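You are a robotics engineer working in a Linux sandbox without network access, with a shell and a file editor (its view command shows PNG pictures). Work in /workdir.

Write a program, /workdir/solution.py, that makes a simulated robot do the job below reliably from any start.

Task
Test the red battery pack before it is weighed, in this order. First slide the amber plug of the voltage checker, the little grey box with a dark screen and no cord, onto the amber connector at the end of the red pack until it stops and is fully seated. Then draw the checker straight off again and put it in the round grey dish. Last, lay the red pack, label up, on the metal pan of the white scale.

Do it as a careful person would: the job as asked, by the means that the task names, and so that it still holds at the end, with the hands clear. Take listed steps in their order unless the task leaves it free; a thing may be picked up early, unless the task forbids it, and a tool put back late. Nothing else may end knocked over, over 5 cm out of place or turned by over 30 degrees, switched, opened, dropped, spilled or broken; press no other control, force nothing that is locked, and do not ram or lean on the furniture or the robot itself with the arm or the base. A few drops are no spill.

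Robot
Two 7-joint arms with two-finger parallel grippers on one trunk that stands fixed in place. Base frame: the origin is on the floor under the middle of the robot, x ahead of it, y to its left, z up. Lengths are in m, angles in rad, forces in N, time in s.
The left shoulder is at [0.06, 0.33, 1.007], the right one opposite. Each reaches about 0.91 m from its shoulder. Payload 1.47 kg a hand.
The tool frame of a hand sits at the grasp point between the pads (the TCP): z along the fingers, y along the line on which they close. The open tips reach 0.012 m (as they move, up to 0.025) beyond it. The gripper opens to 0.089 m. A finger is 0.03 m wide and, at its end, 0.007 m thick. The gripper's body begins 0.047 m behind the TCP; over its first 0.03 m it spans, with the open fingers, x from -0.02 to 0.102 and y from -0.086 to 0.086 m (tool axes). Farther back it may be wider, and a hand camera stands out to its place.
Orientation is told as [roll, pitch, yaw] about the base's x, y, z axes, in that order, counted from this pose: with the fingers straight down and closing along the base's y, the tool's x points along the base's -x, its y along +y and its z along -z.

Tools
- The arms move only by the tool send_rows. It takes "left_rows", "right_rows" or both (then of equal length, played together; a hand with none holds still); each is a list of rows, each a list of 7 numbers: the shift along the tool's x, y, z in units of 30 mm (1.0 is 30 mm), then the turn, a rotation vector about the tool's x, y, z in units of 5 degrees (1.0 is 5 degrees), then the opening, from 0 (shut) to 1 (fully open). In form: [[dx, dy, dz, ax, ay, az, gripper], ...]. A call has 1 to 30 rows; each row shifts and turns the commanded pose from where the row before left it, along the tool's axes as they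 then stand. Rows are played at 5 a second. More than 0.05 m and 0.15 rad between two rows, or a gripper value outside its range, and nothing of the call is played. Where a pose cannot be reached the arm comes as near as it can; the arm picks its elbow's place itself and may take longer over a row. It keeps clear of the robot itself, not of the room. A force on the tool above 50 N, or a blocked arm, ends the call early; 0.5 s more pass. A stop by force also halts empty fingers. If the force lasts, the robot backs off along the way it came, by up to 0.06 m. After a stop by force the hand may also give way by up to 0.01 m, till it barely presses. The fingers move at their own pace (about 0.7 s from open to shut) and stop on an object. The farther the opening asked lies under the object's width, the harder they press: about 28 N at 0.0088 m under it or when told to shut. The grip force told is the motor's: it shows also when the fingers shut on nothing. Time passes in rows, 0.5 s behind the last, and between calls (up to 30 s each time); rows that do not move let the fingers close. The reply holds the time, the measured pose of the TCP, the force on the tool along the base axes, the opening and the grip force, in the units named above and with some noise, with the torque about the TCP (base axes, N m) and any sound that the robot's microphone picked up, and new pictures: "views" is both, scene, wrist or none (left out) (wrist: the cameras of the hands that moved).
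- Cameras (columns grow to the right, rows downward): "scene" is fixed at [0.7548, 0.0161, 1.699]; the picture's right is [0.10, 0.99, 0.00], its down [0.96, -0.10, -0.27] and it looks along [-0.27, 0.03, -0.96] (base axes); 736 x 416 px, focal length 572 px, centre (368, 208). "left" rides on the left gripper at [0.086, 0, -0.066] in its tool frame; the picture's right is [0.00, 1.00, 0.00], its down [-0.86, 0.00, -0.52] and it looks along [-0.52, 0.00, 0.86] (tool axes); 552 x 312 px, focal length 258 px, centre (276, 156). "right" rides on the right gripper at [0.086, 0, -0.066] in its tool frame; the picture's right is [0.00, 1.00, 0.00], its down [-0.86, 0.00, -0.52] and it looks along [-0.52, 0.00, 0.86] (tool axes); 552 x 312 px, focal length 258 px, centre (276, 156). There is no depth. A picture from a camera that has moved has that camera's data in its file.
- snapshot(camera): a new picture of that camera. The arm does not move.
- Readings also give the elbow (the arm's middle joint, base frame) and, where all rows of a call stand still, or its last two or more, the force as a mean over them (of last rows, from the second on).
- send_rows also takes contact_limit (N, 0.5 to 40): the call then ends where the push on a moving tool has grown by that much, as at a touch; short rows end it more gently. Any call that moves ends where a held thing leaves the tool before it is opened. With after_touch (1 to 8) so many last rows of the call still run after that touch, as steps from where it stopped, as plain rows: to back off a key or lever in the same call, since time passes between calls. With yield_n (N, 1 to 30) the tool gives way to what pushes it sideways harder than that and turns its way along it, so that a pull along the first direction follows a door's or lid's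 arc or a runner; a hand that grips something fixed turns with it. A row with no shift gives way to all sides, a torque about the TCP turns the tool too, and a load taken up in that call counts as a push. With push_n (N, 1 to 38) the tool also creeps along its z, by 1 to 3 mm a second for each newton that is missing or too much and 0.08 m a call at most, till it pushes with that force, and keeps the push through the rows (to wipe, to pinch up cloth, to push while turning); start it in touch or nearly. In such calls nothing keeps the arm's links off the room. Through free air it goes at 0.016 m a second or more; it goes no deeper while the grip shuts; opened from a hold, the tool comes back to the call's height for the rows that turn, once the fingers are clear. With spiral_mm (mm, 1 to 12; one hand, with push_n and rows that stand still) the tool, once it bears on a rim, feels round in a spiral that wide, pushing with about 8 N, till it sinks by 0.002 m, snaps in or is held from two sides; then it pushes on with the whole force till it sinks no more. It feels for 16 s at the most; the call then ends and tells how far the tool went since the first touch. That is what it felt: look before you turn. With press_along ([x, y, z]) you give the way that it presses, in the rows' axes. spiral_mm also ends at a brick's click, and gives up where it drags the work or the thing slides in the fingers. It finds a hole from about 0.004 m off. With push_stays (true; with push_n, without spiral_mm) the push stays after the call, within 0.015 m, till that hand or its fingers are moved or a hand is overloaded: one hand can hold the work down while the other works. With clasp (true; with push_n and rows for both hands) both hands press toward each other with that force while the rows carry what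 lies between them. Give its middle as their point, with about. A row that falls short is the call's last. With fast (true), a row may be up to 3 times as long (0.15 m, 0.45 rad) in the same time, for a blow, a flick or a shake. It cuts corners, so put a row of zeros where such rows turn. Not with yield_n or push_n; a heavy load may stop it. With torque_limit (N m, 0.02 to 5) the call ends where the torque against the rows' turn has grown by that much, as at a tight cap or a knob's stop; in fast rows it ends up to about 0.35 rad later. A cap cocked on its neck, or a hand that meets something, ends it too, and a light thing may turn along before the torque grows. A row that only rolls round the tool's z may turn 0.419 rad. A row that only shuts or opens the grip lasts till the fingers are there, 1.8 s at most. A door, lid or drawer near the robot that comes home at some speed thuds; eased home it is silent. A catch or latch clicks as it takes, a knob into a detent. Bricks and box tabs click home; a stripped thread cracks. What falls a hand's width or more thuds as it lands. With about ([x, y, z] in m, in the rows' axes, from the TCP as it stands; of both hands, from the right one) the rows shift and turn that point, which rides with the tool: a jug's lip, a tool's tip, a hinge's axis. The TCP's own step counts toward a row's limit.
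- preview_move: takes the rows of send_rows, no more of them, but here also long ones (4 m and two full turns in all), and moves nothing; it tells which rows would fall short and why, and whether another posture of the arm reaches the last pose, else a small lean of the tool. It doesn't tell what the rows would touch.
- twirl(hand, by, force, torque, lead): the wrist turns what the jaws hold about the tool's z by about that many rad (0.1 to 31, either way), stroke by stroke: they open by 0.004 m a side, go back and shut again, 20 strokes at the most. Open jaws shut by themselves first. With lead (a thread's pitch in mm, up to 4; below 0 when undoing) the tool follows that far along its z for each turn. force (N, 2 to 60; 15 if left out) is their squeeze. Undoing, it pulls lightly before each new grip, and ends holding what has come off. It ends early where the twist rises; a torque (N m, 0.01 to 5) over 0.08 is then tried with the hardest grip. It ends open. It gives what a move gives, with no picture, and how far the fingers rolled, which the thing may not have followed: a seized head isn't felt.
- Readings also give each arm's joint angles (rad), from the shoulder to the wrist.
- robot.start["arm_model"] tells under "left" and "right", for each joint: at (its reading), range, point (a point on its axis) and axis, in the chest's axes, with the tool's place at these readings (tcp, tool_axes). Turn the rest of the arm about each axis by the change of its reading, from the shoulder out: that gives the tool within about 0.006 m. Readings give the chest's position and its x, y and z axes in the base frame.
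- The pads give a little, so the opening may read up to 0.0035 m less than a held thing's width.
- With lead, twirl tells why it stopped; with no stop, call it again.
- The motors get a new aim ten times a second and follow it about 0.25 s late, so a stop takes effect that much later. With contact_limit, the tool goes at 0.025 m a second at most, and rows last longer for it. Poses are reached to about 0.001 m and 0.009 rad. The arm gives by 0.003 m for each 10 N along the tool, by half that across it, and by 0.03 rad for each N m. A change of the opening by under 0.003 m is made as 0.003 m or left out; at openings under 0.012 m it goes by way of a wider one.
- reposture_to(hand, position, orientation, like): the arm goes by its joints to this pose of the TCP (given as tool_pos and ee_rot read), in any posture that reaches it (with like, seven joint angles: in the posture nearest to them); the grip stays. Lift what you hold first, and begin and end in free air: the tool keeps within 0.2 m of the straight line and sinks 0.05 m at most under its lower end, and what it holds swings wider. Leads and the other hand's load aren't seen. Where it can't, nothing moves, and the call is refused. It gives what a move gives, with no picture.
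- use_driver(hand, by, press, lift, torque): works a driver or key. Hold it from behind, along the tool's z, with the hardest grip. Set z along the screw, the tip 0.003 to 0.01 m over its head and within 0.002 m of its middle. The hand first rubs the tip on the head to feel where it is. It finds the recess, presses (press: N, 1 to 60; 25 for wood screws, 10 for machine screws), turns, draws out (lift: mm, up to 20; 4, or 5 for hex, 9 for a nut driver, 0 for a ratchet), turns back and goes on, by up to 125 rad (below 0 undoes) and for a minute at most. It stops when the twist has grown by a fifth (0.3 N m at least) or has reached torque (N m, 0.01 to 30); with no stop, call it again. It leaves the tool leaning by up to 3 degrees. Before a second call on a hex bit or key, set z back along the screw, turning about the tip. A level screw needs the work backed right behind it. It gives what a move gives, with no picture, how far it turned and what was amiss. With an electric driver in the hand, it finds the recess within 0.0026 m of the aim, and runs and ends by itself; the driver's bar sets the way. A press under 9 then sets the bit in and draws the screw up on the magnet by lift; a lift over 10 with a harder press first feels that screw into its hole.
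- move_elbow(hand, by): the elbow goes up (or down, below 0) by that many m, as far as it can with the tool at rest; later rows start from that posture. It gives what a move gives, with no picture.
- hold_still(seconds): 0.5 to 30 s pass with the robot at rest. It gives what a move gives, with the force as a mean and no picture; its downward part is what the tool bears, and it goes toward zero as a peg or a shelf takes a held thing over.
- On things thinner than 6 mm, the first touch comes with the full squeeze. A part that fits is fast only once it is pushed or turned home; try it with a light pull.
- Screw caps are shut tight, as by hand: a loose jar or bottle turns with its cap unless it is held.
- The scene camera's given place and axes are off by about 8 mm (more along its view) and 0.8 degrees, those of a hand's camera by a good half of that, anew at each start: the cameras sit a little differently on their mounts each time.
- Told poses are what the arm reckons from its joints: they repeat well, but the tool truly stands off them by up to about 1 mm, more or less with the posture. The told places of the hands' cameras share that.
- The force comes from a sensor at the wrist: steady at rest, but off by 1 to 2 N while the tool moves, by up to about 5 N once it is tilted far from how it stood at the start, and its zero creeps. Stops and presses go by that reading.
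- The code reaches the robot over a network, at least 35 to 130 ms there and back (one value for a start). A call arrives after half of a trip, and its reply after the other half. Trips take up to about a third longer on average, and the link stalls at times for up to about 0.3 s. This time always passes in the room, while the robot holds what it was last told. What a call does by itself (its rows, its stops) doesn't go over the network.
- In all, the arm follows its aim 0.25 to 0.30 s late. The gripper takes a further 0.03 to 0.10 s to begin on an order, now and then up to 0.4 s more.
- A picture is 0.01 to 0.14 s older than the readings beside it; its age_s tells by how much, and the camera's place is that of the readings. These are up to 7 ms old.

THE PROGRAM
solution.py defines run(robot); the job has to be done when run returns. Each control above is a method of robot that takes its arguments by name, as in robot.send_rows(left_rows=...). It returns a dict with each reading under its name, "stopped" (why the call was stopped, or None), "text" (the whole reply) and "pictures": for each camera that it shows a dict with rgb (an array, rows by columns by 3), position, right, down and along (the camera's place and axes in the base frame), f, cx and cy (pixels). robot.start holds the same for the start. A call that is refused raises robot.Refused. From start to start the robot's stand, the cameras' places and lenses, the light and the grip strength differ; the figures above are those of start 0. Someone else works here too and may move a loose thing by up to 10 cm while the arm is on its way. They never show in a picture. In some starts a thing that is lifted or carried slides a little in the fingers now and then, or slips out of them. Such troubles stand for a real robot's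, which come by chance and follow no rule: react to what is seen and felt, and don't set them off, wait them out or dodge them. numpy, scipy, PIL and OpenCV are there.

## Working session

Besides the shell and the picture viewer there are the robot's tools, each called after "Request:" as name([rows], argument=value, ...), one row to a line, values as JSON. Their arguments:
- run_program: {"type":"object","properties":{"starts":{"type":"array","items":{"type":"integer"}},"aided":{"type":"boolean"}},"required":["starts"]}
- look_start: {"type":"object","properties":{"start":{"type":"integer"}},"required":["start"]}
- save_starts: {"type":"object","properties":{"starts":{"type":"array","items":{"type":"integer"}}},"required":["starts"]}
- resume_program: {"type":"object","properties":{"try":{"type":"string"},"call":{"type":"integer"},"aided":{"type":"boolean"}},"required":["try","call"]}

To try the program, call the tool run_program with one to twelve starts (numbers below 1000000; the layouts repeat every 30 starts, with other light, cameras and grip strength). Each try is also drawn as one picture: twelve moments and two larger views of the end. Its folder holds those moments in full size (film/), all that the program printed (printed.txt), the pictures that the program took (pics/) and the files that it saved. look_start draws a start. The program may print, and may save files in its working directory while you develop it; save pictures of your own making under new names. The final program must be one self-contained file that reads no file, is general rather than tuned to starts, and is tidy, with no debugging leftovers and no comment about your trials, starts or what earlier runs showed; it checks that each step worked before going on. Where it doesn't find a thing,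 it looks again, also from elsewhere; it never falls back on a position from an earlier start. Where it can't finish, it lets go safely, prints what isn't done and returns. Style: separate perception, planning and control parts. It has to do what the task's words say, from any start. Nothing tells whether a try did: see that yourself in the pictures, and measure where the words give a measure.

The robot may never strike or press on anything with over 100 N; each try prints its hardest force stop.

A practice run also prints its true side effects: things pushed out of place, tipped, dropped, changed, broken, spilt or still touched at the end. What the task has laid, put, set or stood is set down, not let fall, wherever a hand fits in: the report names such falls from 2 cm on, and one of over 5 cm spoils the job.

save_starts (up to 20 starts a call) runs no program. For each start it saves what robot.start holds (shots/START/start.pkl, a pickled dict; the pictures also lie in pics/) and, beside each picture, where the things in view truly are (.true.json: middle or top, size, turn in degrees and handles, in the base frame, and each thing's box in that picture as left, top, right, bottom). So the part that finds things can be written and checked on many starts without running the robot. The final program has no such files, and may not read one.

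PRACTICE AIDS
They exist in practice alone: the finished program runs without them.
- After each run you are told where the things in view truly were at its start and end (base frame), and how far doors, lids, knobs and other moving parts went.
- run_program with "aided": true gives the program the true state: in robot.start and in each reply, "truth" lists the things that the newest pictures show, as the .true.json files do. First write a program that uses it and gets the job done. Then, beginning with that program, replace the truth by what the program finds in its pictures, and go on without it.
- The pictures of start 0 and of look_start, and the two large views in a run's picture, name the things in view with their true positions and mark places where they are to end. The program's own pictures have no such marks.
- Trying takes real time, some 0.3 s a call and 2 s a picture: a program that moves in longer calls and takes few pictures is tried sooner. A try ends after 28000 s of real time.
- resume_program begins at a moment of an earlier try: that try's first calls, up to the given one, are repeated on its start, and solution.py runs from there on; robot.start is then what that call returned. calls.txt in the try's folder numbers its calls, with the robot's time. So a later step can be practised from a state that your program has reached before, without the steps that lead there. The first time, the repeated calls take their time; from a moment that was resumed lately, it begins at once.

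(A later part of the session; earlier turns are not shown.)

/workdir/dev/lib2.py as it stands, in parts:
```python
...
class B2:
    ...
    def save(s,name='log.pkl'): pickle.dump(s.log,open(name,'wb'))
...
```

```bash
cd /workdir && ls runs/030_start652 runs/030_start652/pics runs/030_start652/film && cat runs/030_start652/calls.txt | cut -c1-260
```

```text
runs/030_start652:
calls.txt
film
film.png
pics
printed.txt
solution.py

runs/030_start652/film:
00_0s.png
01_21s.png
02_39s.png
03_65s.png
04_82s.png
05_106s.png
06_125s.png
07_156s.png
08_176s.png
09_222s.png
10_261s.png
11_305s.png

runs/030_start652/pics:
000_left.json
000_left.png
000_right.json
000_right.png
000_scene.json
000_scene.png
004_scene.json
004_scene.png
008_right.json
008_right.png
011_right.json
011_right.png
016_left.json
016_left.png
019_left.json
019_left.png
024_left.json
024_left.png
029_left.json
029_left.png
031_left.json
031_left.png
035_left.json
035_left.png
037_left.json
037_left.png
040_left.json
040_left.png
052_right.json
052_right.png
057_right.json
057_right.png
059_right.json
059_right.png
062_right.json
062_right.png
065_right.json
065_right.png
067_right.json
067_right.png
069_right.json
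069_right.png
072_right.json
072_right.png
079_right.json
079_right.png
084_right.json
084_right.png
086_right.json
086_right.png
089_left.json
089_left.png
094_left.json
094_left.png
096_left.json
096_left.png
099_left.json
099_left.png
101_left.json
101_left.png
104_left.json
104_left.png
130_left.json
130_left.png
148_left.json
148_left.png
149_right.json
149_right.png
165_scene.json
165_scene.png
168_right.json
168_right.png
172_right.json
172_right.png
176_left.json
176_left.png
179_left.json
179_left.png
184_left.json
184_left.png
188_left.json
188_left.png
191_left.json
191_left.png
194_left.json
194_left.png
196_left.json
196_left.png
205_right.json
205_right.png
210_right.json
210_right.png
212_right.json
212_right.png
214_left.json
214_left.png
218_left.json
218_left.png
221_left.json
221_left.png
224_left.json
224_left.png
226_left.json
226_left.png
228_left.json
228_left.png
244_left.json
244_left.png
260_left.json
260_left.png
261_right.json
261_right.png
264_left.json
264_left.png
266_left.json
266_left.png
268_left.json
268_left.png
270_left.json
270_left.png
272_left.json
272_left.png
275_left.json
275_left.png
277_left.json
277_left.png
278_left.json
278_left.png
285_left.json
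285_left.png
289_left.json
289_left.png
293_right.json
293_right.png
295_right.json
295_right.png
297_right.json
297_right.png
299_right.json
299_right.png
301_right.json
301_right.png
303_right.json
303_right.png
306_right.json
306_right.png
307_right.json
307_right.png
314_right.json
314_right.png
317_right.json
317_right.png
319_scene.json
319_scene.png
1 3.6 s reposture_to
2 7.2 s reposture_to
3 7.3 s snapshot
4 11.3 s preview_move
5 13.3 s send_rows
6 13.4 s snapshot
7 14.4 s preview_move
8 16.9 s send_rows
9 17.0 s snapshot
10 20.8 s reposture_to
11 20.8 s preview_move
12 22.8 s send_rows
13 22.9 s snapshot
14 23.7 s preview_move
15 25.3 s send_rows
16 25.4 s snapshot
17 28.4 s reposture_to
18 28.5 s preview_move
19 31.5 s send_rows
20 31.6 s snapshot
21 32.8 s send_rows
22 33.8 s send_rows
23 36.8 s send_rows
24 36.9 s snapshot
25 38.1 s send_rows
26 38.2 s snapshot
27 39.2 s send_rows
28 40.2 s send_rows
29 40.3 s snapshot
30 42.6 s send_rows
31 42.6 s snapshot
32 44.9 s send_rows
33 45.0 s snapshot
34 47.2 s send_rows
35 48.2 s send_rows
36 49.6 s send_rows
37 50.8 s send_rows
38 52.4 s send_rows
39 55.3 s reposture_to
40 55.3 s preview_move
41 55.4 s preview_move
42 59.8 s send_rows
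43 59.9 s snapshot
44 61.1 s send_rows
45 62.3 s send_rows
46 65.1 s send_rows
47 65.1 s snapshot
48 66.4 s send_rows
49 66.4 s snapshot
50 67.5 s send_rows
51 68.5 s send_rows
52 68.5 s snapshot
53 70.4 s send_rows
54 70.4 s snapshot
55 72.1 s send_rows
56 72.2 s snapshot
57 73.9 s send_rows
58 73.9 s snapshot
59 75.6 s send_rows
60 75.7 s snapshot
61 78.1 s send_rows
62 79.1 s send_rows
63 80.5 s send_rows
64 81.7 s send_rows
65 83.1 s send_rows
66 83.2 s snapshot
67 84.4 s send_rows
68 85.4 s send_rows
69 88.4 s send_rows
70 88.5 s snapshot
71 89.5 s send_rows
72 89.6 s snapshot
73 94.6 s send_rows
74 94.7 s snapshot
75 95.9 s send_rows
76 96.9 s send_rows
77 99.9 s send_rows
78 100.0 s snapshot
79 101.0 s send_rows
80 101.1 s snapshot
81 102.1 s send_rows
82 103.3 s send_rows
83 103.4 s snapshot
84 104.7 s send_rows
85 104.7 s snapshot
86 105.8 s send_rows
87 105.9 s snapshot
88 107.3 s send_rows
89 108.3 s send_rows
90 109.1 s send_rows
91 109.9 s send_rows
92 110.7 s send_rows
93 111.7 s send_rows
94 112.5 s send_rows
95 113.3 s send_rows
96 114.2 s send_rows
97 115.0 s send_rows
98 115.8 s send_rows
99 116.6 s send_rows
100 117.4 s send_rows
101 118.2 s send_rows
102 119.0 s send_rows
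103 119.8 s send_rows
104 120.7 s send_rows
105 121.5 s send_rows
106 122.3 s send_rows
107 123.1 s send_rows
108 123.9 s send_rows
109 124.7 s send_rows
110 124.8 s snapshot
111 125.6 s send_rows
112 126.4 s send_rows
113 127.2 s send_rows
114 128.1 s send_rows
115 128.9 s send_rows
116 129.7 s send_rows
117 130.5 s send_rows
118 131.3 s send_rows
119 132.1 s send_rows
120 132.9 s send_rows
121 133.7 s send_rows
122 134.7 s send_rows
123 135.5 s send_rows
124 136.3 s send_rows
125 137.1 s send_rows
126 138.0 s send_rows
127 138.0 s snapshot
128 138.2 s snapshot
129 139.4 s send_rows
130 140.4 s send_rows
131 141.9 s send_rows
132 143.1 s send_rows
133 144.2 s send_rows
134 145.2 s send_rows
135 146.6 s send_rows
136 147.8 s send_rows
137 149.5 s send_rows
138 152.1 s reposture_to
139 153.7 s send_rows
140 156.4 s reposture_to
141 156.5 s snapshot
142 160.3 s preview_move
143 162.4 s send_rows
144 162.4 s snapshot
145 162.7 s preview_move
146 165.2 s send_rows
147 165.2 s snapshot
148 168.4 s reposture_to
149 168.5 s preview_move
150 170.5 s send_rows
151 170.6 s snapshot
152 170.8 s preview_move
153 172.8 s send_rows
154 172.9 s snapshot
155 176.1 s reposture_to
156 176.2 s preview_move
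157 180.0 s send_rows
158 180.0 s snapshot
159 181.3 s send_rows
160 182.3 s send_rows
161 185.3 s send_rows
162 185.3 s snapshot
163 186.9 s send_rows
164 187.0 s snapshot
165 188.0 s send_rows
166 189.0 s send_rows
167 189.1 s snapshot
168 190.2 s send_rows
169 190.3 s snapshot
170 192.5 s send_rows
171 193.5 s send_rows
172 194.9 s send_rows
173 196.1 s send_rows
174 197.7 s send_rows
175 199.9 s reposture_to
176 203.9 s send_rows
177 204.0 s snapshot
178 205.2 s send_rows
179 206.2 s send_rows
180 209.2 s send_rows
181 209.3 s snapshot
182 210.9 s send_rows
183 210.9 s snapshot
184 215.0 s send_rows
185 215.0 s snapshot
186 216.3 s send_rows
187 217.3 s send_rows
188 220.1 s send_rows
189 220.2 s snapshot
190 221.7 s send_rows
191 221.8 s snapshot
192 222.8 s send_rows
193 224.4 s send_rows
194 224.5 s snapshot
195 225.8 s send_rows
196 225.9 s snapshot
197 226.9 s send_rows
198 227.0 s snapshot
199 228.5 s send_rows
200 229.3 s send_rows
201 230.1 s send_rows
202 230.9 s send_rows
203 231.8 s send_rows
204 232.6 s send_rows
205 233.4 s send_rows
206 234.2 s send_rows
207 235.0 s send_rows
208 235.8 s send_rows
209 236.6 s send_rows
210 237.4 s send_rows
211 238.2 s send_rows
212 239.1 s send_rows
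213 239.1 s snapshot
214 239.9 s send_rows
215 240.8 s send_rows
216 241.6 s send_rows
217 242.4 s send_rows
218 243.2 s send_rows
219 244.0 s send_rows
220 244.8 s send_rows
221 245.6 s send_rows
222 246.4 s send_rows
223 247.3 s send_rows
224 248.1 s send_rows
225 249.0 s send_rows
226 250.7 s send_rows
227 251.5 s send_rows
228 251.5 s snapshot
229 251.7 s snapshot
230 253.0 s send_rows
231 254.0 s send_rows
232 254.1 s snapshot
233 255.4 s send_rows
234 255.4 s snapshot
235 256.9 s send_rows
236 256.9 s snapshot
237 258.2 s send_rows
238 258.3 s snapshot
239 259.6 s send_rows
240 259.6 s snapshot
241 260.9 s send_rows
242 261.0 s snapshot
243 262.3 s send_rows
244 262.3 s snapshot
245 262.4 s snapshot
246 266.1 s send_rows
247 267.1 s send_rows
248 268.5 s send_rows
249 269.7 s send_rows
250 269.8 s preview_move
251 274.6 s send_rows
252 274.7 s snapshot
253 274.9 s preview_move
254 275.9 s send_rows
255 276.0 s snapshot
256 278.8 s reposture_to
257 280.2 s send_rows
258 281.2 s send_rows
259 281.3 s snapshot
260 282.6 s send_rows
261 282.6 s snapshot
262 283.9 s send_rows
263 284.0 s snapshot
264 285.3 s send_rows
265 285.3 s snapshot
266 286.6 s send_rows
267 286.7 s snapshot
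268 288.0 s send_rows
269 288.0 s snapshot
270 289.3 s send_rows
271 289.4 s snapshot
272 289.5 s snapshot
273 291.8 s send_rows
274 292.8 s send_rows
275 294.2 s send_rows
276 295.4 s send_rows
277 295.5 s preview_move
278 300.1 s send_rows
279 300.2 s snapshot
280 300.5 s preview_move
281 301.6 s send_rows
282 301.7 s snapshot
283 304.5 s reposture_to
284 304.6 s snapshot
```

View /workdir/runs/030_start652/film.png

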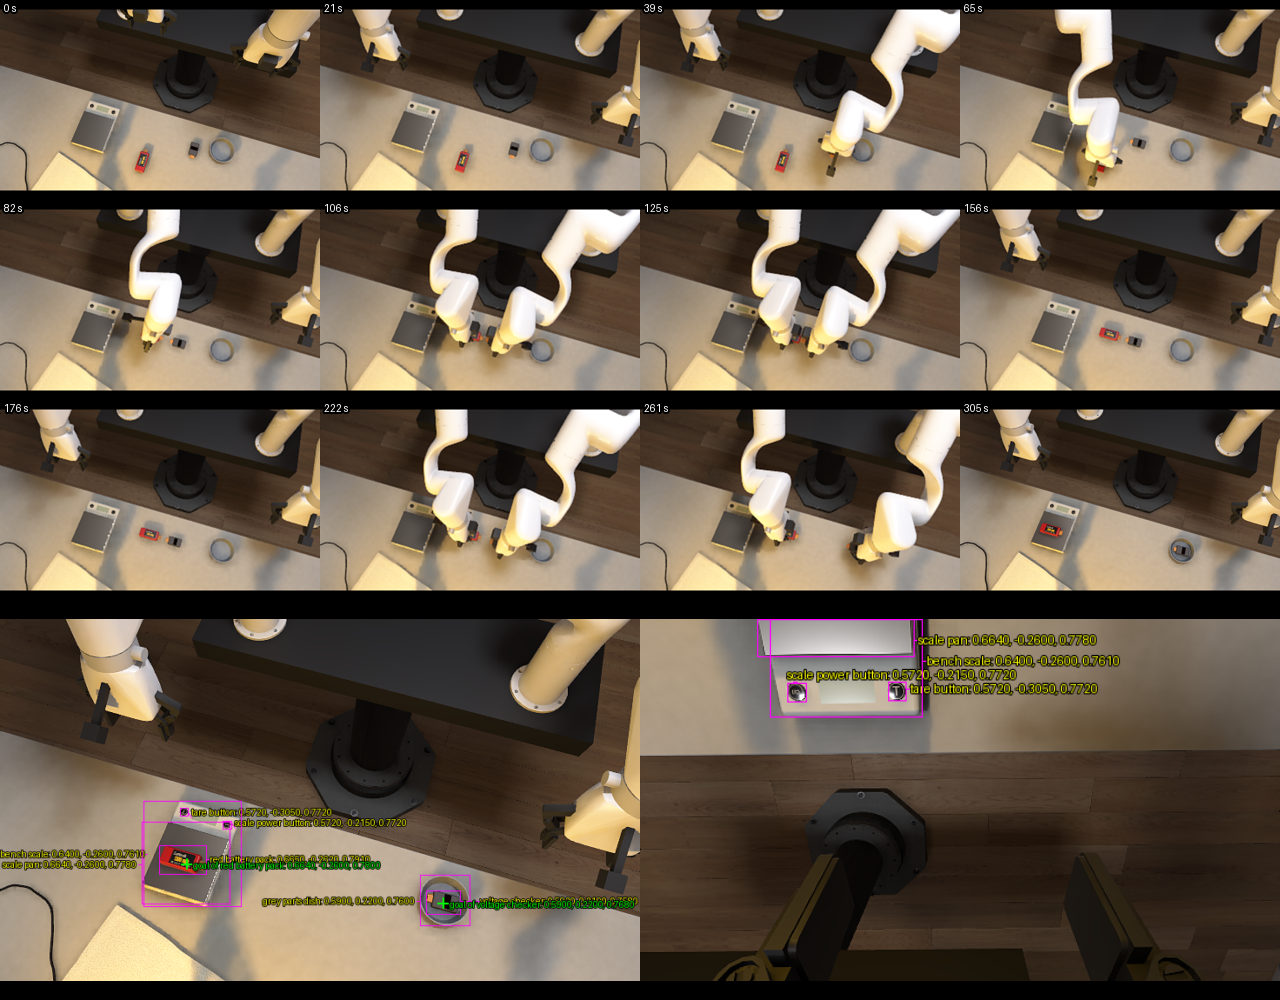

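```bash
cd /workdir && sed -n 560,1266p solution.py
```

```text
            return distance < 0.03 and pose.p[2] < self.top(DISH) - 0.002
        return distance < 0.02 and self.lies_flat(shape)

    def plug_touches(self):
        """Whether the checker's plug is on, or right at, the pack's connector."""
        tip = (self.pose(PACK).inverse() @ self.pose(CHECKER)).place((CHECKER.nose, 0, 0))
        return -0.011 < tip[0] - PACK.nose < 0.003 and abs(tip[1]) < 0.006

    def snapshot(self, camera):
        return self.robot.snapshot(camera=camera)["pictures"][camera]

    def obstacles(self, shape):
        boxes = []
        for arm in self.arms:
            boxes += [box.carried_by(arm.pose) for box in hand_boxes(arm.width)]
            if arm.load not in (None, shape):
                boxes += [box.carried_by(arm.load_pose) for box in arm.load.solids]
        return boxes

    def view(self, arm, shape, picture=None):
        """What the arm's camera shows, for finding the shape in it."""
        picture = picture or self.snapshot(arm.side)
        return View(picture, arm.pose @ self.mounts[arm], self.obstacles(shape))

    def calibrate(self, arm, picture):
        """Sets the camera's mount once, from a picture that shows the open fingers well."""
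        if arm not in self.mounts:
            mount = camera_mount(picture, self.told_mounts[arm])
            if mount.merit > 0.75:
                self.mounts[arm] = mount.pose
        return arm in self.mounts

    def glimpse(self, shapes):
        """Rough places from the scene camera, of those shapes that it shows."""
        picture, rough = self.snapshot("scene"), {}
        view = View(picture, told_camera(picture), self.obstacles(None))
        for shape in shapes:
            seen = search(view, shape, offset(z=self.bench), WORK_AREA, LYING)
            if seen.merit > 0.9 * CONVINCING:
                rough[shape] = seen.pose.p
        return rough

    def spot(self, view, shape, centre):
        """Searches the view round centre for the shape, and notes where it lies.

        The first full view of the dish and of the scale also tells the bench's height.
        """
        area, bench = area_round(centre, 0.15), offset(z=self.bench)
        rests = [(bench, ANY_HEIGHT)]
        if isinstance(shape, Block):
            rests += [(bench @ offset(z=PAN_HEIGHT), ANY_HEIGHT),
                      (bench @ shape.leaning(-25), LEANING), (bench @ shape.leaning(25), LEANING)]
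        seen = best_of(search(view, shape, rest, area, spread) for rest, spread in rests)
        if seen.merit < CONVINCING:
            return False
        if shape not in self.places and not isinstance(shape, Block) and seen.shown > 0.7:
            self.bench = np.mean([seen.pose.p[2]] + [
                self.places[other].p[2] for other in (DISH, SCALE) if other in self.places])
        return self.confirm(view, shape, seen.pose)

    def confirm(self, view, shape, near=None):
        """Whether the shape lies about where it is thought to; notes its exact place."""
        near = near or self.places[shape]
        seen = fit(view, shape, self.laid_flat(shape, near), LYING)
        if self.may_lean(shape, near):
            leaning = fit(view, shape, near, LEANING)
            if leaning.merit > seen.merit + 0.08 and not leaning.pose.is_near(seen.pose, 0.006, 6):
                seen = leaning
        unmoved = shape in self.places and seen.pose.is_near(self.places[shape], 0.002, 2)
        if seen.merit < (PLAUSIBLE if unmoved else CONVINCING):
            return False
        self.places[shape] = seen.pose
        return True

    def find_again(self, view, shape):
        return self.confirm(view, shape) or self.spot(view, shape, self.places[shape].p)

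    def note_below(self, arm):
        """Takes the spot right below a load as the place where it lies."""
        self.places[arm.load] = self.laid_flat(arm.load, arm.load_pose)

    def note_grasp(self, arm):
        """Keeps how a load looks that has just been gripped, to tell later slides by."""
        seen = fit(self.view(arm, arm.load), arm.load, arm.load_pose, IN_FINGERS, reach=0.002)
        self.first_seen[arm] = seen.carried_by(arm.pose.inverse())

    def follow_load(self, arm, picture=None):
        """Looks how far the load has slid down in the fingers; tells whether it is still secure."""
        view = self.view(arm, arm.load, picture)
        sag = sag_in_fingers(view, arm.load, self.first_seen[arm].carried_by(arm.pose))
        if sag is not None and sag > arm.sag + 0.0015:
            arm.sag = sag
        return sag is not None and sag < 0.6 * arm.load.height


# =============================================================================
# Planning
# =============================================================================

HOVER = 0.04             # of the fingertips over a grasp
TIP_CLEARANCE = 0.002    # of the shut fingertips over the support
FINGER_PLAY = 0.007      # between each finger and the block as they come down
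LOAD_CLEARANCE = 0.011   # of a carried thing over what lies along its way
LONGEST_LEG = 0.035      # of a carry, between two looks at the load
TEST_GRIP = (0, 12.0)    # from behind, the hands leaning apart while pack and checker meet
TEST_GAP = 0.03          # between plug and connector as the two are taken up
HANDY_SPOT = np.array([0.61, -0.05])    # within easy reach of both hands


def camera_lookout(point, bench):
    """A tool pose from which the hand's camera looks straight down on the point."""
    return Pose(np.array([point[0] - 0.04, point[1], bench + 0.14]), tool_axes(180, -31))


def lookout_points(side):
    sign = 1 if side == "left" else -1
    return [np.array([x, sign * y]) for y in (0.3, 0.1, -0.1) for x in (0.58, 0.74)]


def carrying_grips(pose):
    """Grips, as (turn from the block's heading, tilt), the most upright first."""
    turns = sorted((0, 180), key=lambda t: abs(wrap(pose.heading + t - 180)))
    return [(t, tilt) for tilt in (0, -8, 8, -16, 16, -24, -32, -40)
            for t in turns if abs(wrap(pose.heading + t - 180)) < 125]


def grasp_pose(world, shape, grip):
    """The tool pose that takes a block across its width, with the fingertips near its foot."""
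    pose, axes = world.pose(shape), tool_axes(*grip)
    clearance = TIP_CLEARANCE if world.lies_flat(shape) else 2.5 * TIP_CLEARANCE
    tip = np.array([0.003 if shape is CHECKER else 0.0, 0.0, clearance + 0.0135 * abs(axes[2, 0])])
    return pose @ Pose(tip - finger_reach(shape.width) * axes[:, 2], axes)


def squared_by_fingers(seen):
    """A block's pose in the tool frame once the fingers have centred it and turned it square."""
    ahead, across = unit(seen.R[:, 0] * (1, 0, 1)), unit(seen.R[:, 1] * (0, 1, 0))
    return Pose(seen.p * (1, 0, 1), np.column_stack([ahead, across, np.cross(ahead, across)]))


def finger_room(world, shape, grasp):
    """How far the open fingers keep off the other things as they come down round the block."""
    points = grasp.place(finger_points(shape.width + 2 * FINGER_PLAY))
    return min(world.gap_to(other, points[points[:, 2] < world.top(other)]).min(initial=1.0)
               for other in THINGS if other is not shape)


def way_out(world, shape, grasp):
    """A short shift of a block that makes room for the fingers, toward the middle if it may."""
    def gain(shift):
        room = min(0.012, finger_room(world, shape, grasp.shifted(shift)))
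        return room - 0.1 * flat_distance(grasp.p + shift, HANDY_SPOT)
    return max((0.025 * turn("z", bearing)[:, 0] for bearing in range(0, 360, 15)), key=gain)


def facing(pack, gap):
    """The checker's pose with its plug in line with the pack's connector, gap away."""
    lift = (PACK.height - CHECKER.height) / 2
    return pack @ Pose.level(PACK.nose + gap + CHECKER.nose, 0, lift, 180)


def waiting_place(world, pack):
    """Where the checker lies on the bench before it is taken up for the test."""
    return world.laid_flat(CHECKER, facing(pack, TEST_GAP))


def test_place(world):
    """A place for the pack, connector to the left, with room for both hands and the checker."""
    nearest = min(world.bounds(shape).pose.p[0] for shape in (DISH, SCALE))
    options = []
    for x, y in itertools.product(nearest + np.arange(0, 0.09, 0.01), np.arange(-0.3, 0.2, 0.01)):
        place = Pose.level(x, y, world.bench, 90)
        checker = facing(place, TEST_GAP)
        line = np.linspace(place.place((-0.02, 0, 0)), checker.place((-0.02, 0, 0)), 6)
        room = min(world.gap_to(DISH, line).min(), world.gap_to(SCALE, line).min(),
                   world.gap_to(PACK, checker.p))
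        options.append((flat_distance(place.p, HANDY_SPOT) + 10 * max(0, 0.06 - room), place))
    return min(options, key=lambda option: option[0])[1]


def carry_height(world, shape, goal):
    """Height of the load's foot that just clears what lies along the way."""
    start = world.pose(shape)
    way, sweep = np.linspace(start.p, goal.p, 30), np.hypot(shape.nose, shape.width / 2) + 0.005
    tops = [world.top(other) for other in THINGS
            if other is not shape and world.gap_to(other, way).min() < sweep]
    return max([goal.p[2], *tops]) + LOAD_CLEARANCE


def centred_on(world, shape, holder):
    """The block's pose in the middle of the dish or the pan, heading as it does now."""
    centre, heading = world.pose(holder).p, world.pose(shape).heading
    middle = Pose.level(*centre[:2], world.support(centre), heading)
    return middle @ offset(-0.0033 if shape is CHECKER else -0.0055)


# =============================================================================
# Control
# =============================================================================

FULL_OPENING = 0.089
PARKING_POSTURE = [0.0, 0.0, 0.0, 2.3, 0.0, 0.8, 0.5]


class Setback(Exception):
    """A step went wrong in a way that a fresh attempt may mend."""


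class Link:
    """Sends rows to the robot and keeps its newest readings."""

    def __init__(self, robot):
        self.robot, self.readings = robot, robot.start

    def send(self, rows, **options):
        """Plays rows, given by arm. Tells whether the call ended at a touch."""
        self.readings = self.robot.send_rows(
            **{f"{arm.side}_rows": own for arm, own in rows.items()}, **options)
        for arm in rows:
            if arm.load and not arm.has_load():
                raise Setback(f"the {arm.load.name} slipped out of the fingers")
        stopped = self.readings["stopped"]
        if stopped and "contact_limit" not in options:
            raise Setback(f"a move was stopped: {stopped}")
        return bool(stopped)


class Arm:
    def __init__(self, link, side):
        self.link, self.side = link, side
        self.opening = FULL_OPENING
        self.load = None     # the shape in the fingers
        self.grasp = None    # its pose in the tool frame as it was gripped
        self.sag = 0.0       # how far it has slid down since

    def reading(self, name):
        return np.array(self.link.readings[f"{self.side}_{name}"], float)

    @property
    def pose(self):
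        turned = Rotation.from_euler("xyz", self.reading("ee_rot")).as_matrix()
        return Pose(self.reading("tool_pos"), turned @ FINGERS_DOWN)

    @property
    def load_pose(self):
        return self.pose @ self.grasp @ offset(z=-self.sag)

    @property
    def width(self):
        return float(self.reading("gripper_width"))

    @property
    def force(self):
        return self.reading("contact_force")

    def has_load(self):
        return self.load is not None and abs(self.width - self.load.width) < 0.004

    def row(self, step=offset()):
        turned = np.degrees(Rotation.from_matrix(step.R).as_rotvec())
        return np.r_[step.p / 0.03, turned / 5, self.opening / FULL_OPENING].tolist()

    def rows_through(self, poses, stride, swing=7.0):
        """Rows from the present pose through the given ones, in straight lines."""
        rows, at = [], self.pose
        for goal in poses:
            first, last = (np.r_[pose.p, tool_angles(pose.R)] for pose in (at, goal))
            count = max(1, int(np.ceil(max(np.linalg.norm((last - first)[:3]) / stride,
                                           np.abs(last - first)[3:].sum() / swing))))
            for place in np.linspace(first, last, count + 1)[1:]:
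                ahead = Pose(place[:3], tool_axes(*place[3:]))
                rows.append(self.row(at.inverse() @ ahead))
                at = ahead
        return rows

    def can_reach(self, poses):
        rows = self.rows_through(poses, stride=0.5, swing=60.0)
        reply = self.link.robot.preview_move(**{f"{self.side}_rows": rows})
        return "fall short" not in reply["text"]

    def move(self, goal, stride=0.03, **options):
        """Goes to the goal or, with a contact_limit, till a touch; tells whether it touched."""
        rows = self.rows_through([goal], stride) + [self.row()]
        for first in range(0, len(rows), 30):
            if self.link.send({self: rows[first:first + 30]}, **options):
                return True
        if not self.pose.is_near(goal, 0.005, 2.5):
            raise Setback(f"the {self.side} hand fell short of its goal")
        return False

    def tool_pose_for(self, load_pose):
        return load_pose @ self.load_pose.inverse() @ self.pose

    def move_load(self, goal, stride=0.02):
        self.move(self.tool_pose_for(goal), stride)

    def rise(self, height):
        if height > 0.001:
            self.move(self.pose.shifted(height * UP), 0.015)

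    def lower(self, depth):
        """Feels its way down by depth at the most; tells whether it touched."""
        return self.move(self.pose.shifted(-depth * UP), 0.002, contact_limit=3)

    def set_opening(self, opening):
        self.opening = opening
        self.link.send({self: [self.row()]})

    def withdraw(self):
        self.rise(HOVER)
        self.set_opening(FULL_OPENING)

    def park(self, bench):
        """Goes aside, out of the scene camera's view and the other hand's way."""
        self.rise(bench + 0.12 - self.pose.p[2])
        sign = 1 if self.side == "left" else -1
        turned = Rotation.from_matrix(tool_axes(180, -10) @ FINGERS_DOWN).as_euler("xyz")
        self.link.readings = self.link.robot.reposture_to(
            hand=self.side, position=[0.5, sign * 0.36, bench + 0.22],
            orientation=turned.tolist(), like=PARKING_POSTURE)


class Squeeze:
    """Presses the two hands' loads together, or pulls them apart, along one line."""

    STEP = 0.0015

    def __init__(self, link, left, right):
        self.link, self.left, self.right = link, left, right
        self.axis = right.load_pose.R[:, 0]
        self.tare = left.force - right.force
        self.snapped = False

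    @property
    def force(self):
        return (self.left.force - self.right.force - self.tare) @ self.axis / 2

    @property
    def span(self):
        return (self.left.pose.p - self.right.pose.p) @ self.axis

    def close_by(self, distance):
< truncated lines 343-363 >
...        for _ in range(2):
                    self.close_by(-0.003)
                return True
            if self.force < -35.0:
                break
        return False

    def ease(self):
        for _ in range(12):
            if abs(self.force) < 2.0:
                return
            self.close_by(np.clip(-0.0004 * self.force, -0.003, 0.003))


# =============================================================================
# The job
# =============================================================================

class Job:
    """The right hand deals with the pack and the scale, the left with the checker and the dish."""

    ATTEMPTS = 10

    def __init__(self, robot):
        self.link = Link(robot)
        self.left, self.right = Arm(self.link, "left"), Arm(self.link, "right")
        self.arm_for = {PACK: self.right, SCALE: self.right, CHECKER: self.left, DISH: self.left}
        self.world = World(robot, (self.left, self.right))
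        self.squeeze = None    # set while the hands hold pack and checker together

    # ---- Looking ------------------------------------------------------------

    def look_from_above(self, shape, point):
        arm, world = self.arm_for[shape], self.world
        lookout = camera_lookout(point, world.bench)
        if not arm.can_reach([lookout]):
            return False
        arm.move(lookout)
        picture = world.snapshot(arm.side)
        return (world.calibrate(arm, picture)
                and world.spot(world.view(arm, shape, picture), shape, point))

    def locate(self, shape, hint):
        """Finds a thing with the empty hand's camera: at the hint, else wherever it may be."""
        if hint is not None and self.look_from_above(shape, hint):
            return
        if self.left.load or self.right.load:
            raise Setback(f"the {shape.name} is not where it was")
        arm = self.arm_for[shape]
        arm.park(self.world.bench)
        points = [*self.world.glimpse([shape]).values(), *lookout_points(arm.side)]
        if not any(self.look_from_above(shape, point) for point in points):
            raise Setback(f"the {shape.name} is not to be seen")

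    def survey(self):
        world = self.world
        for arm in (self.right, self.left):
            arm.park(world.bench)
        hints = {shape: pose.p for shape, pose in world.places.items()}
        hints.update(world.glimpse(THINGS))
        for holder, block in ((SCALE, PACK), (DISH, CHECKER)):
            for shape in (holder, block):
                self.locate(shape, hints.get(shape))
            self.arm_for[block].park(world.bench)

    # ---- Taking up and setting down -----------------------------------------

    def choose_grip(self, shape, goal):
        """A grip with which the arm reaches both the block and the goal, with some to spare."""
        arm, pose = self.arm_for[shape], self.world.pose(shape)
        for margin, grip in itertools.product((0.02, 0.004), carrying_grips(pose)):
            grasp, spare = grasp_pose(self.world, shape, grip), (margin, 0.0, -0.005)
            if arm.can_reach([grasp.shifted(HOVER * pose.R[:, 2]), grasp.shifted(spare),
                              (goal @ pose.inverse() @ grasp).shifted(spare)]):
                return grip
        raise Setback(f"the {shape.name} is out of reach")

    def hover_over(self, shape, grip):
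        """Brings the open hand over the block; False if that turns out to lie elsewhere."""
        arm, world = self.arm_for[shape], self.world
        aimed = world.pose(shape)
        arm.move(grasp_pose(world, shape, grip).shifted(HOVER * aimed.R[:, 2]))
        if not world.find_again(world.view(arm, shape), shape):
            self.locate(shape, aimed.p)
            return False
        return world.pose(shape).is_near(aimed, 0.006, 5)

    def drag_clear(self, shape, grasp):
        """Slides a block under the shut fingertips, away from what is in the fingers' way."""
        arm, world = self.arm_for[shape], self.world
        if not world.lies_flat(shape):
            raise Setback(f"there is no room to grip the {shape.name}")
        shift = way_out(world, shape, grasp)
        arm.set_opening(0.0)
        if arm.lower(HOVER - shape.height / 2):
            arm.move(arm.pose.shifted(shift), 0.004, push_n=5)
            world.places[shape] = world.pose(shape).shifted(shift)
        arm.withdraw()

    def try_pick(self, shape, grip):
        """Grips the block where it is thought to lie; False if that has to be tried afresh."""
        arm, world = self.arm_for[shape], self.world
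        if not self.hover_over(shape, grip):
            return False
        grasp = grasp_pose(world, shape, grip)
        if finger_room(world, shape, grasp) < 0.004:
            self.drag_clear(shape, grasp)
            return False

        arm.set_opening(shape.width + 2 * FINGER_PLAY)
        arm.move(grasp.shifted(HOVER * world.pose(shape).R[:, 2]))
        touched = arm.move(grasp, 0.004, contact_limit=4)
        if touched and arm.pose.p[2] < grasp.p[2] + 0.004:
            arm.rise(2 * TIP_CLEARANCE)
        elif touched or not world.confirm(world.view(arm, shape), shape):
            arm.withdraw()
            return False

        arm.set_opening(0.0)
        if abs(arm.width - shape.width) > 0.003:
            arm.set_opening(min(FULL_OPENING, max(arm.width, shape.width) + 2 * FINGER_PLAY))
            arm.withdraw()
            return False
        arm.grasp, arm.sag = squared_by_fingers(arm.pose.inverse() @ world.pose(shape)), 0.0
        arm.load = shape
        world.note_grasp(arm)
        return True

    def pick(self, shape, goal_for):
        """Takes the block up with a grip that also suits its goal."""
        if not any(self.try_pick(shape, self.choose_grip(shape, goal_for())) for _ in range(7)):
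            raise Setback(f"the {shape.name} could not be gripped")

    def check_load(self, arm):
        if not self.world.follow_load(arm):
            raise Setback(f"the {arm.load.name} has slid too far in the fingers")

    def carry(self, shape, goal):
        """Brings the load over the goal in legs, and lifts it again where it has slid down."""
        arm, world = self.arm_for[shape], self.world
        start, height = arm.load_pose, carry_height(world, shape, goal)
        swing = tool_angles(arm.tool_pose_for(goal).R)[0] - tool_angles(arm.pose.R)[0]
        legs = 1 + int(flat_distance(start.p, goal.p) / LONGEST_LEG)
        for share in np.linspace(0, 1, legs + 1):
            arm.rise(height - arm.load_pose.p[2])
            x, y, _ = start.p + share * (goal.p - start.p)
            arm.move_load(Pose.level(x, y, height, start.heading + share * swing))
            self.check_load(arm)

    def set_down(self, shape, height):
        """Lowers the load till it rests; False, and back up, if that is not about at the height."""
        arm = self.arm_for[shape]
        start = arm.pose
        touched = arm.lower(arm.load_pose.p[2] - height + 0.008)
        if touched and arm.load_pose.p[2] < height + 0.012:
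            self.let_go(arm)
            return True
        arm.move(start, 0.01)
        return False

    def let_go(self, arm):
        shape = arm.load
        self.world.note_below(arm)
        arm.load = None
        arm.set_opening(min(FULL_OPENING, max(arm.width, shape.width) + 0.007))
        arm.withdraw()

    def shift(self, shape, place):
        """Moves a block to a place on the bench, unless it lies about there."""
        if self.world.pose(shape).is_near(place, 0.008, 5):
            return
        self.pick(shape, lambda: place)
        self.carry(shape, place)
        if not self.set_down(shape, place.p[2]):
            raise Setback(f"the {shape.name} did not come to rest on the bench")

    def hold_for_test(self, shape, place):
        """Grips the block from behind, as long as it still lies about at this place."""
        for _ in range(4):
            if not self.world.pose(shape).is_near(place, 0.02, 12):
                raise Setback(f"the {shape.name} does not lie where it was put")
            if self.try_pick(shape, TEST_GRIP):
                return
        raise Setback(f"the {shape.name} could not be held for the test")

    def deliver(self, shape, holder):
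        """Sets the block down in the middle of the dish or the pan, and checks it lies there."""
        arm, world = self.arm_for[shape], self.world
        if arm.load is None and not world.rests_on(shape, holder):
            self.pick(shape, lambda: centred_on(world, shape, holder))
        for _ in range(5):
            if arm.load is None:
                break
            self.carry(shape, centred_on(world, shape, holder))
            if not world.find_again(world.view(arm, holder), holder):
                raise Setback(f"the {holder.name} is not where it was")
            goal = centred_on(world, shape, holder)
            if flat_distance(goal.p, arm.load_pose.p) < (0.0015 if holder is DISH else 0.005):
                self.set_down(shape, goal.p[2])
        if arm.load is not None:
            raise Setback(f"the {shape.name} could not be set down")
        for thing in (holder, shape):
            self.locate(thing, world.pose(holder).p)
        if not world.rests_on(shape, holder):
            raise Setback(f"the {shape.name} does not lie where it should")
        arm.park(world.bench)

    # ---- The steps of the task ----------------------------------------------

    def plug_in(self):
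        world = self.world
        if world.plug_touches():
            self.draw_off()
            raise Setback("the plug may have sat on the connector only in part")
        place = test_place(world)
        self.shift(CHECKER, waiting_place(world, place))
        self.left.park(world.bench)
        self.shift(PACK, place)
        self.hold_for_test(PACK, place)
        self.hold_for_test(CHECKER, waiting_place(world, world.pose(PACK)))
        self.line_up()

        self.squeeze = Squeeze(self.link, self.left, self.right)
        self.squeeze.press()
        lit = screen_glow(world.view(self.left, CHECKER), world.pose(CHECKER)) > 0.04
        self.squeeze.ease()
        if not (self.squeeze.snapped or lit):
            self.draw_off()
            raise Setback("the plug did not seat")

    def line_up(self):
        """Brings the plug close before the connector, as the left camera sees the two."""
        world, left = self.world, self.left
        pack = world.pose(PACK)
        left.rise(facing(pack, 0).p[2] - left.load_pose.p[2])
        for gap in (0.02, 0.012, 0.012):
            left.move_load(facing(pack, gap), 0.005)
            picture = world.snapshot("left")
            if not world.follow_load(left, picture) or left.sag:
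                raise Setback("the checker slid in the fingers")
            seen = fit(world.view(left, PACK, picture), PACK, pack, SHIFTED, reach=0.003)
            if seen.score > PLAUSIBLE:
                pack = seen.pose
        left.move_load(facing(pack, 0.005), 0.003)

    def draw_off(self):
        world = self.world
        if self.squeeze is None and world.plug_touches():
            for shape in (PACK, CHECKER):
                self.hold_for_test(shape, world.pose(shape))
            self.squeeze = Squeeze(self.link, self.left, self.right)
        if self.squeeze is not None:
            if not self.squeeze.pull():
                raise Setback("the plug did not come off")
            self.squeeze = None
            for arm in (self.left, self.right):
                world.note_below(arm)
            for arm in (self.left, self.right):
                self.check_load(arm)
        if world.plug_touches():
            raise Setback("the plug is still on the connector")

    def stow_checker(self):
        self.deliver(CHECKER, DISH)

    def weigh_pack(self):
        self.deliver(PACK, SCALE)

    def last_look(self):
        """With the hands clear, sees from the scene camera that nothing has moved since."""
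        world = self.world
        rough = world.glimpse((CHECKER, PACK))
        for shape, holder in ((CHECKER, DISH), (PACK, SCALE)):
            if shape not in rough or flat_distance(rough[shape], world.pose(holder).p) > 0.04:
                self.locate(shape, world.pose(holder).p)
                self.deliver(shape, holder)

    # ---- Recovery -----------------------------------------------------------

    def put_back(self, arm):
        """Sets the load down where it last lay or, failing that, right below the hand."""
        shape, world = arm.load, self.world
        try:
            if flat_distance(arm.load_pose.p, world.places[shape].p) > 0.01:
                self.carry(shape, world.places[shape])
        except Setback:
            if not arm.has_load():
                raise
        arm.lower(arm.load_pose.p[2] - world.bench + 0.008)
        self.let_go(arm)

    def clear_hands(self):
        """Sets down whatever is held and lifts both hands off the bench."""
        world, arms = self.world, (self.left, self.right)
        for arm in arms:
            if arm.load and not arm.has_load():
                self.let_go(arm)
        squeeze, self.squeeze = self.squeeze, None
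        if squeeze:
            squeeze.ease()
        for arm in arms:
            if arm.load and squeeze:
                self.let_go(arm)
            elif arm.load:
                self.put_back(arm)
            elif arm.pose.p[2] < world.bench + 0.1:
                arm.withdraw()

    def attempt(self, step):
        """Runs a step, and after each setback clears the hands, looks round and runs it again."""
        for number in range(self.ATTEMPTS):
            try:
                if number or not self.world.places:
                    self.clear_hands()
                    self.survey()
                step()
                return True
            except (Setback, self.link.robot.Refused) as trouble:
                print(f"Setback: {trouble}")
        return False

    def give_up(self):
        for _ in range(3):
            try:
                self.clear_hands()
                for arm in (self.right, self.left):
                    arm.park(self.world.bench)
                return
            except (Setback, self.link.robot.Refused) as trouble:
                print(f"While letting go: {trouble}")


def run(robot):
    job = Job(robot)
    steps = [("seat the checker's plug on the pack's connector", job.plug_in),
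             ("draw the checker off again", job.draw_off),
             ("put the checker in the dish", job.stow_checker),
             ("lay the pack on the scale's pan", job.weigh_pack),
             ("make sure that both still lie there", job.last_look)]
    for number, (_, step) in enumerate(steps):
        if not job.attempt(step):
            job.give_up()
            print("Not done: " + "; ".join(task for task, _ in steps[number:]) + ".")
            return
    print("Done: the pack is tested and on the pan, and the checker is in the dish.")
```

```bash
cd /workdir && sed -n 895,930p solution.py && python -c "
from PIL import Image
d='runs/030_start652/pics/'
names=['099_left','101_left','104_left','130_left','148_left','224_left','226_left','228_left','244_left','260_left']
ims=[Image.open(d+n+'.png').convert('RGB') for n in names]
W,H=ims[0].size
crop=(176,40,376,240)
out=Image.new('RGB',(5*400,2*400))
for i,im in enumerate(ims):
    out.paste(im.crop(crop).resize((400,400),Image.LANCZOS),((i%5)*400,(i//5)*400))
out.save('v/m652.png')
"
```

```text
        return (self.left.force - self.right.force - self.tare) @ self.axis / 2

    @property
    def span(self):
        return (self.left.pose.p - self.right.pose.p) @ self.axis

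    def close_by(self, distance):
        self.link.send({arm: [arm.row(offset(*arm.pose.R.T @ self.axis * sign * distance))]
                        for arm, sign in ((self.left, -1), (self.right, 1))})
        self.snapped |= "snap" in str(self.link.readings.get("heard"))

    def press(self):
        """Presses till a little beyond the snap, or with a firm hand's force if none comes."""
        enough = 32.0
        for _ in range(40):
            self.close_by(self.STEP)
            if self.snapped:
                enough = min(enough, max(20.0, self.force + 4.0))
            if self.force >= enough:
                return

    def pull(self):
        """Pulls till the loads part, and draws them clear; tells whether they did."""
        parted = self.span + 0.008
        for _ in range(40):
            self.close_by(-self.STEP)
            if self.span > parted:
                for _ in range(2):
                    self.close_by(-0.003)
                return True
            if self.force < -35.0:
                break
        return False

    def ease(self):
        for _ in range(12):
```

View /workdir/v/m652.png

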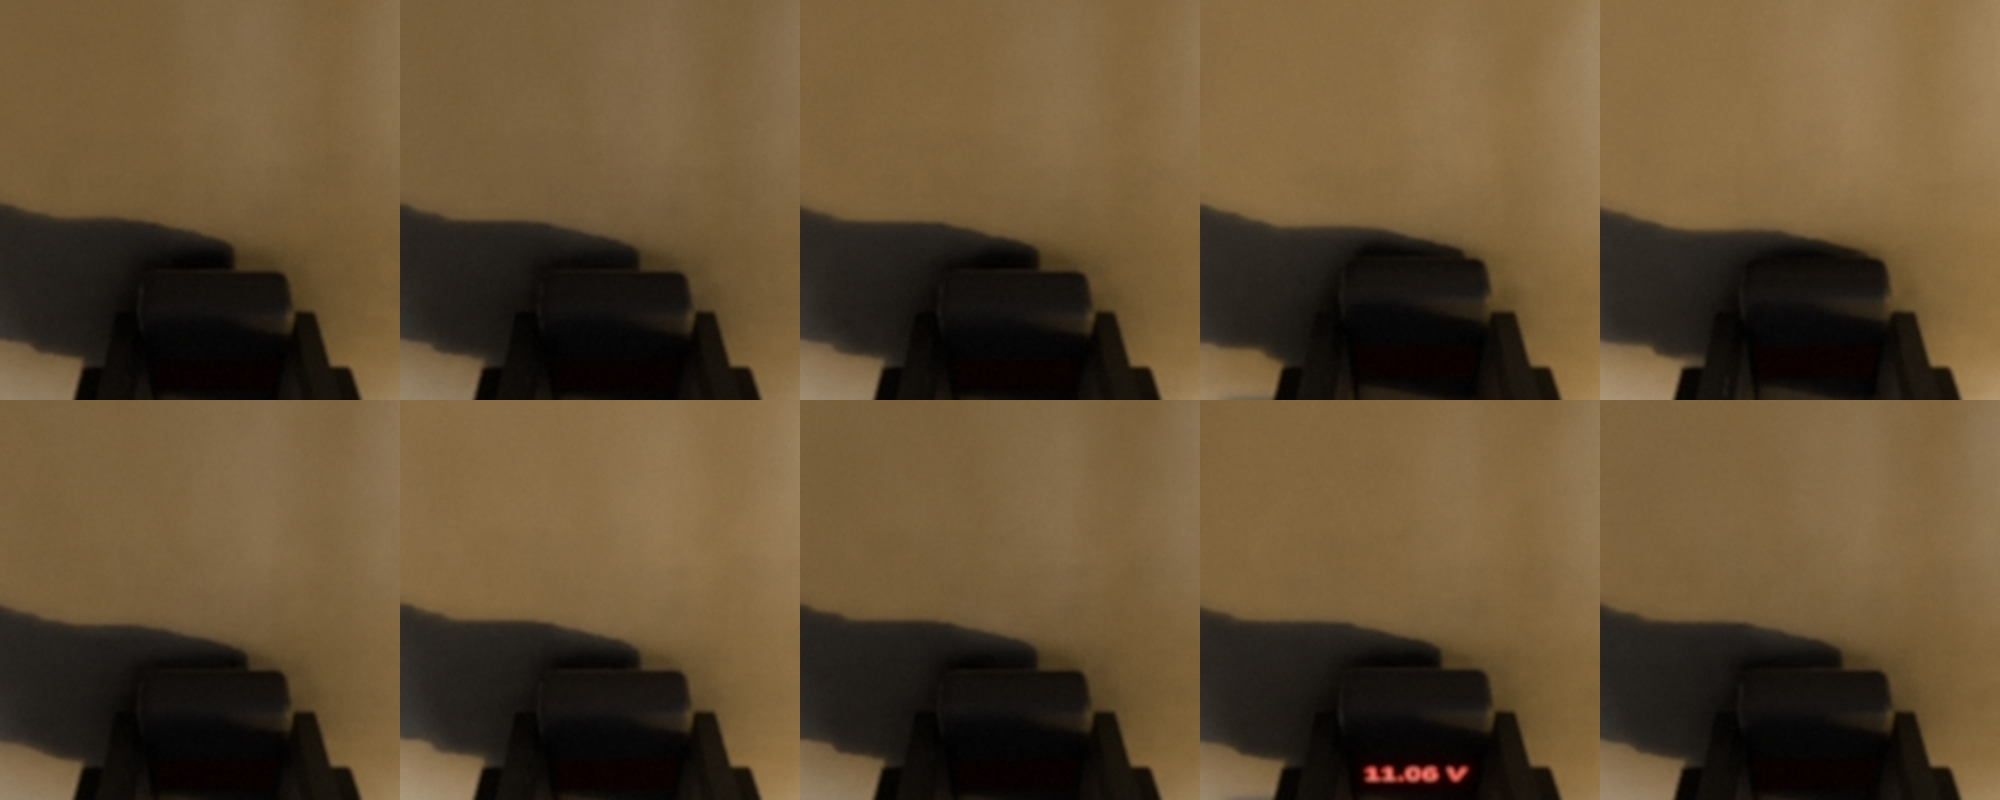

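```bash
cd /workdir && python -c "
from PIL import Image
import numpy as np
d='runs/030_start652/pics/'
names=['096_left','099_left','104_left','130_left','148_left','221_left','224_left','228_left','244_left','260_left']
ims=[Image.open(d+n+'.png').convert('RGB') for n in names]
W,H=ims[0].size
crop=(206,152,346,312)
out=Image.new('RGB',(5*392,2*448))
for i,im in enumerate(ims):
    a=np.asarray(im.crop(crop).resize((392,448),Image.BICUBIC)).astype(float)/255
    a=(a**0.55*255).astype('uint8')
    out.paste(Image.fromarray(a),((i%5)*392,(i//5)*448))
out.save('v/m652b.png')
"; cat dev/build.sh; ls dev
```

```text
cd /workdir
if [ "$1" = final ]; then cat src/p1.py src/p2.py > solution.py; else cat src/p1.py src/p2.py dev/trace.py > solution.py; fi
python -m py_compile solution.py && wc -l solution.py
build.sh
cal.py
calls.py
digest.py
fing.py
geo.py
hooks.py
inject_catch.py
inject_drop.py
inject_far.py
inject_near.py
inject_plug.py
inject_reach.py
inject_slip.py
inject_stale.py
k1.py
lib.py
lib2.py
mont.py
mounts.pkl
mounts2.pkl
mover.py
orth.py
raw.py
show.py
slides.py
summ.py
t1.py
t10.py
t11.py
t12.py
t13.py
t14.py
t15.py
t16.pkl
t16.py
t17.py
t18.py
t19.py
t2.py
t20.py
t21.py
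t22.py
t23.py
t3.py
t4.py
t5.py
t6.py
t7.py
t8.py
t9.py
tl.py
trace.py
vis.py
```

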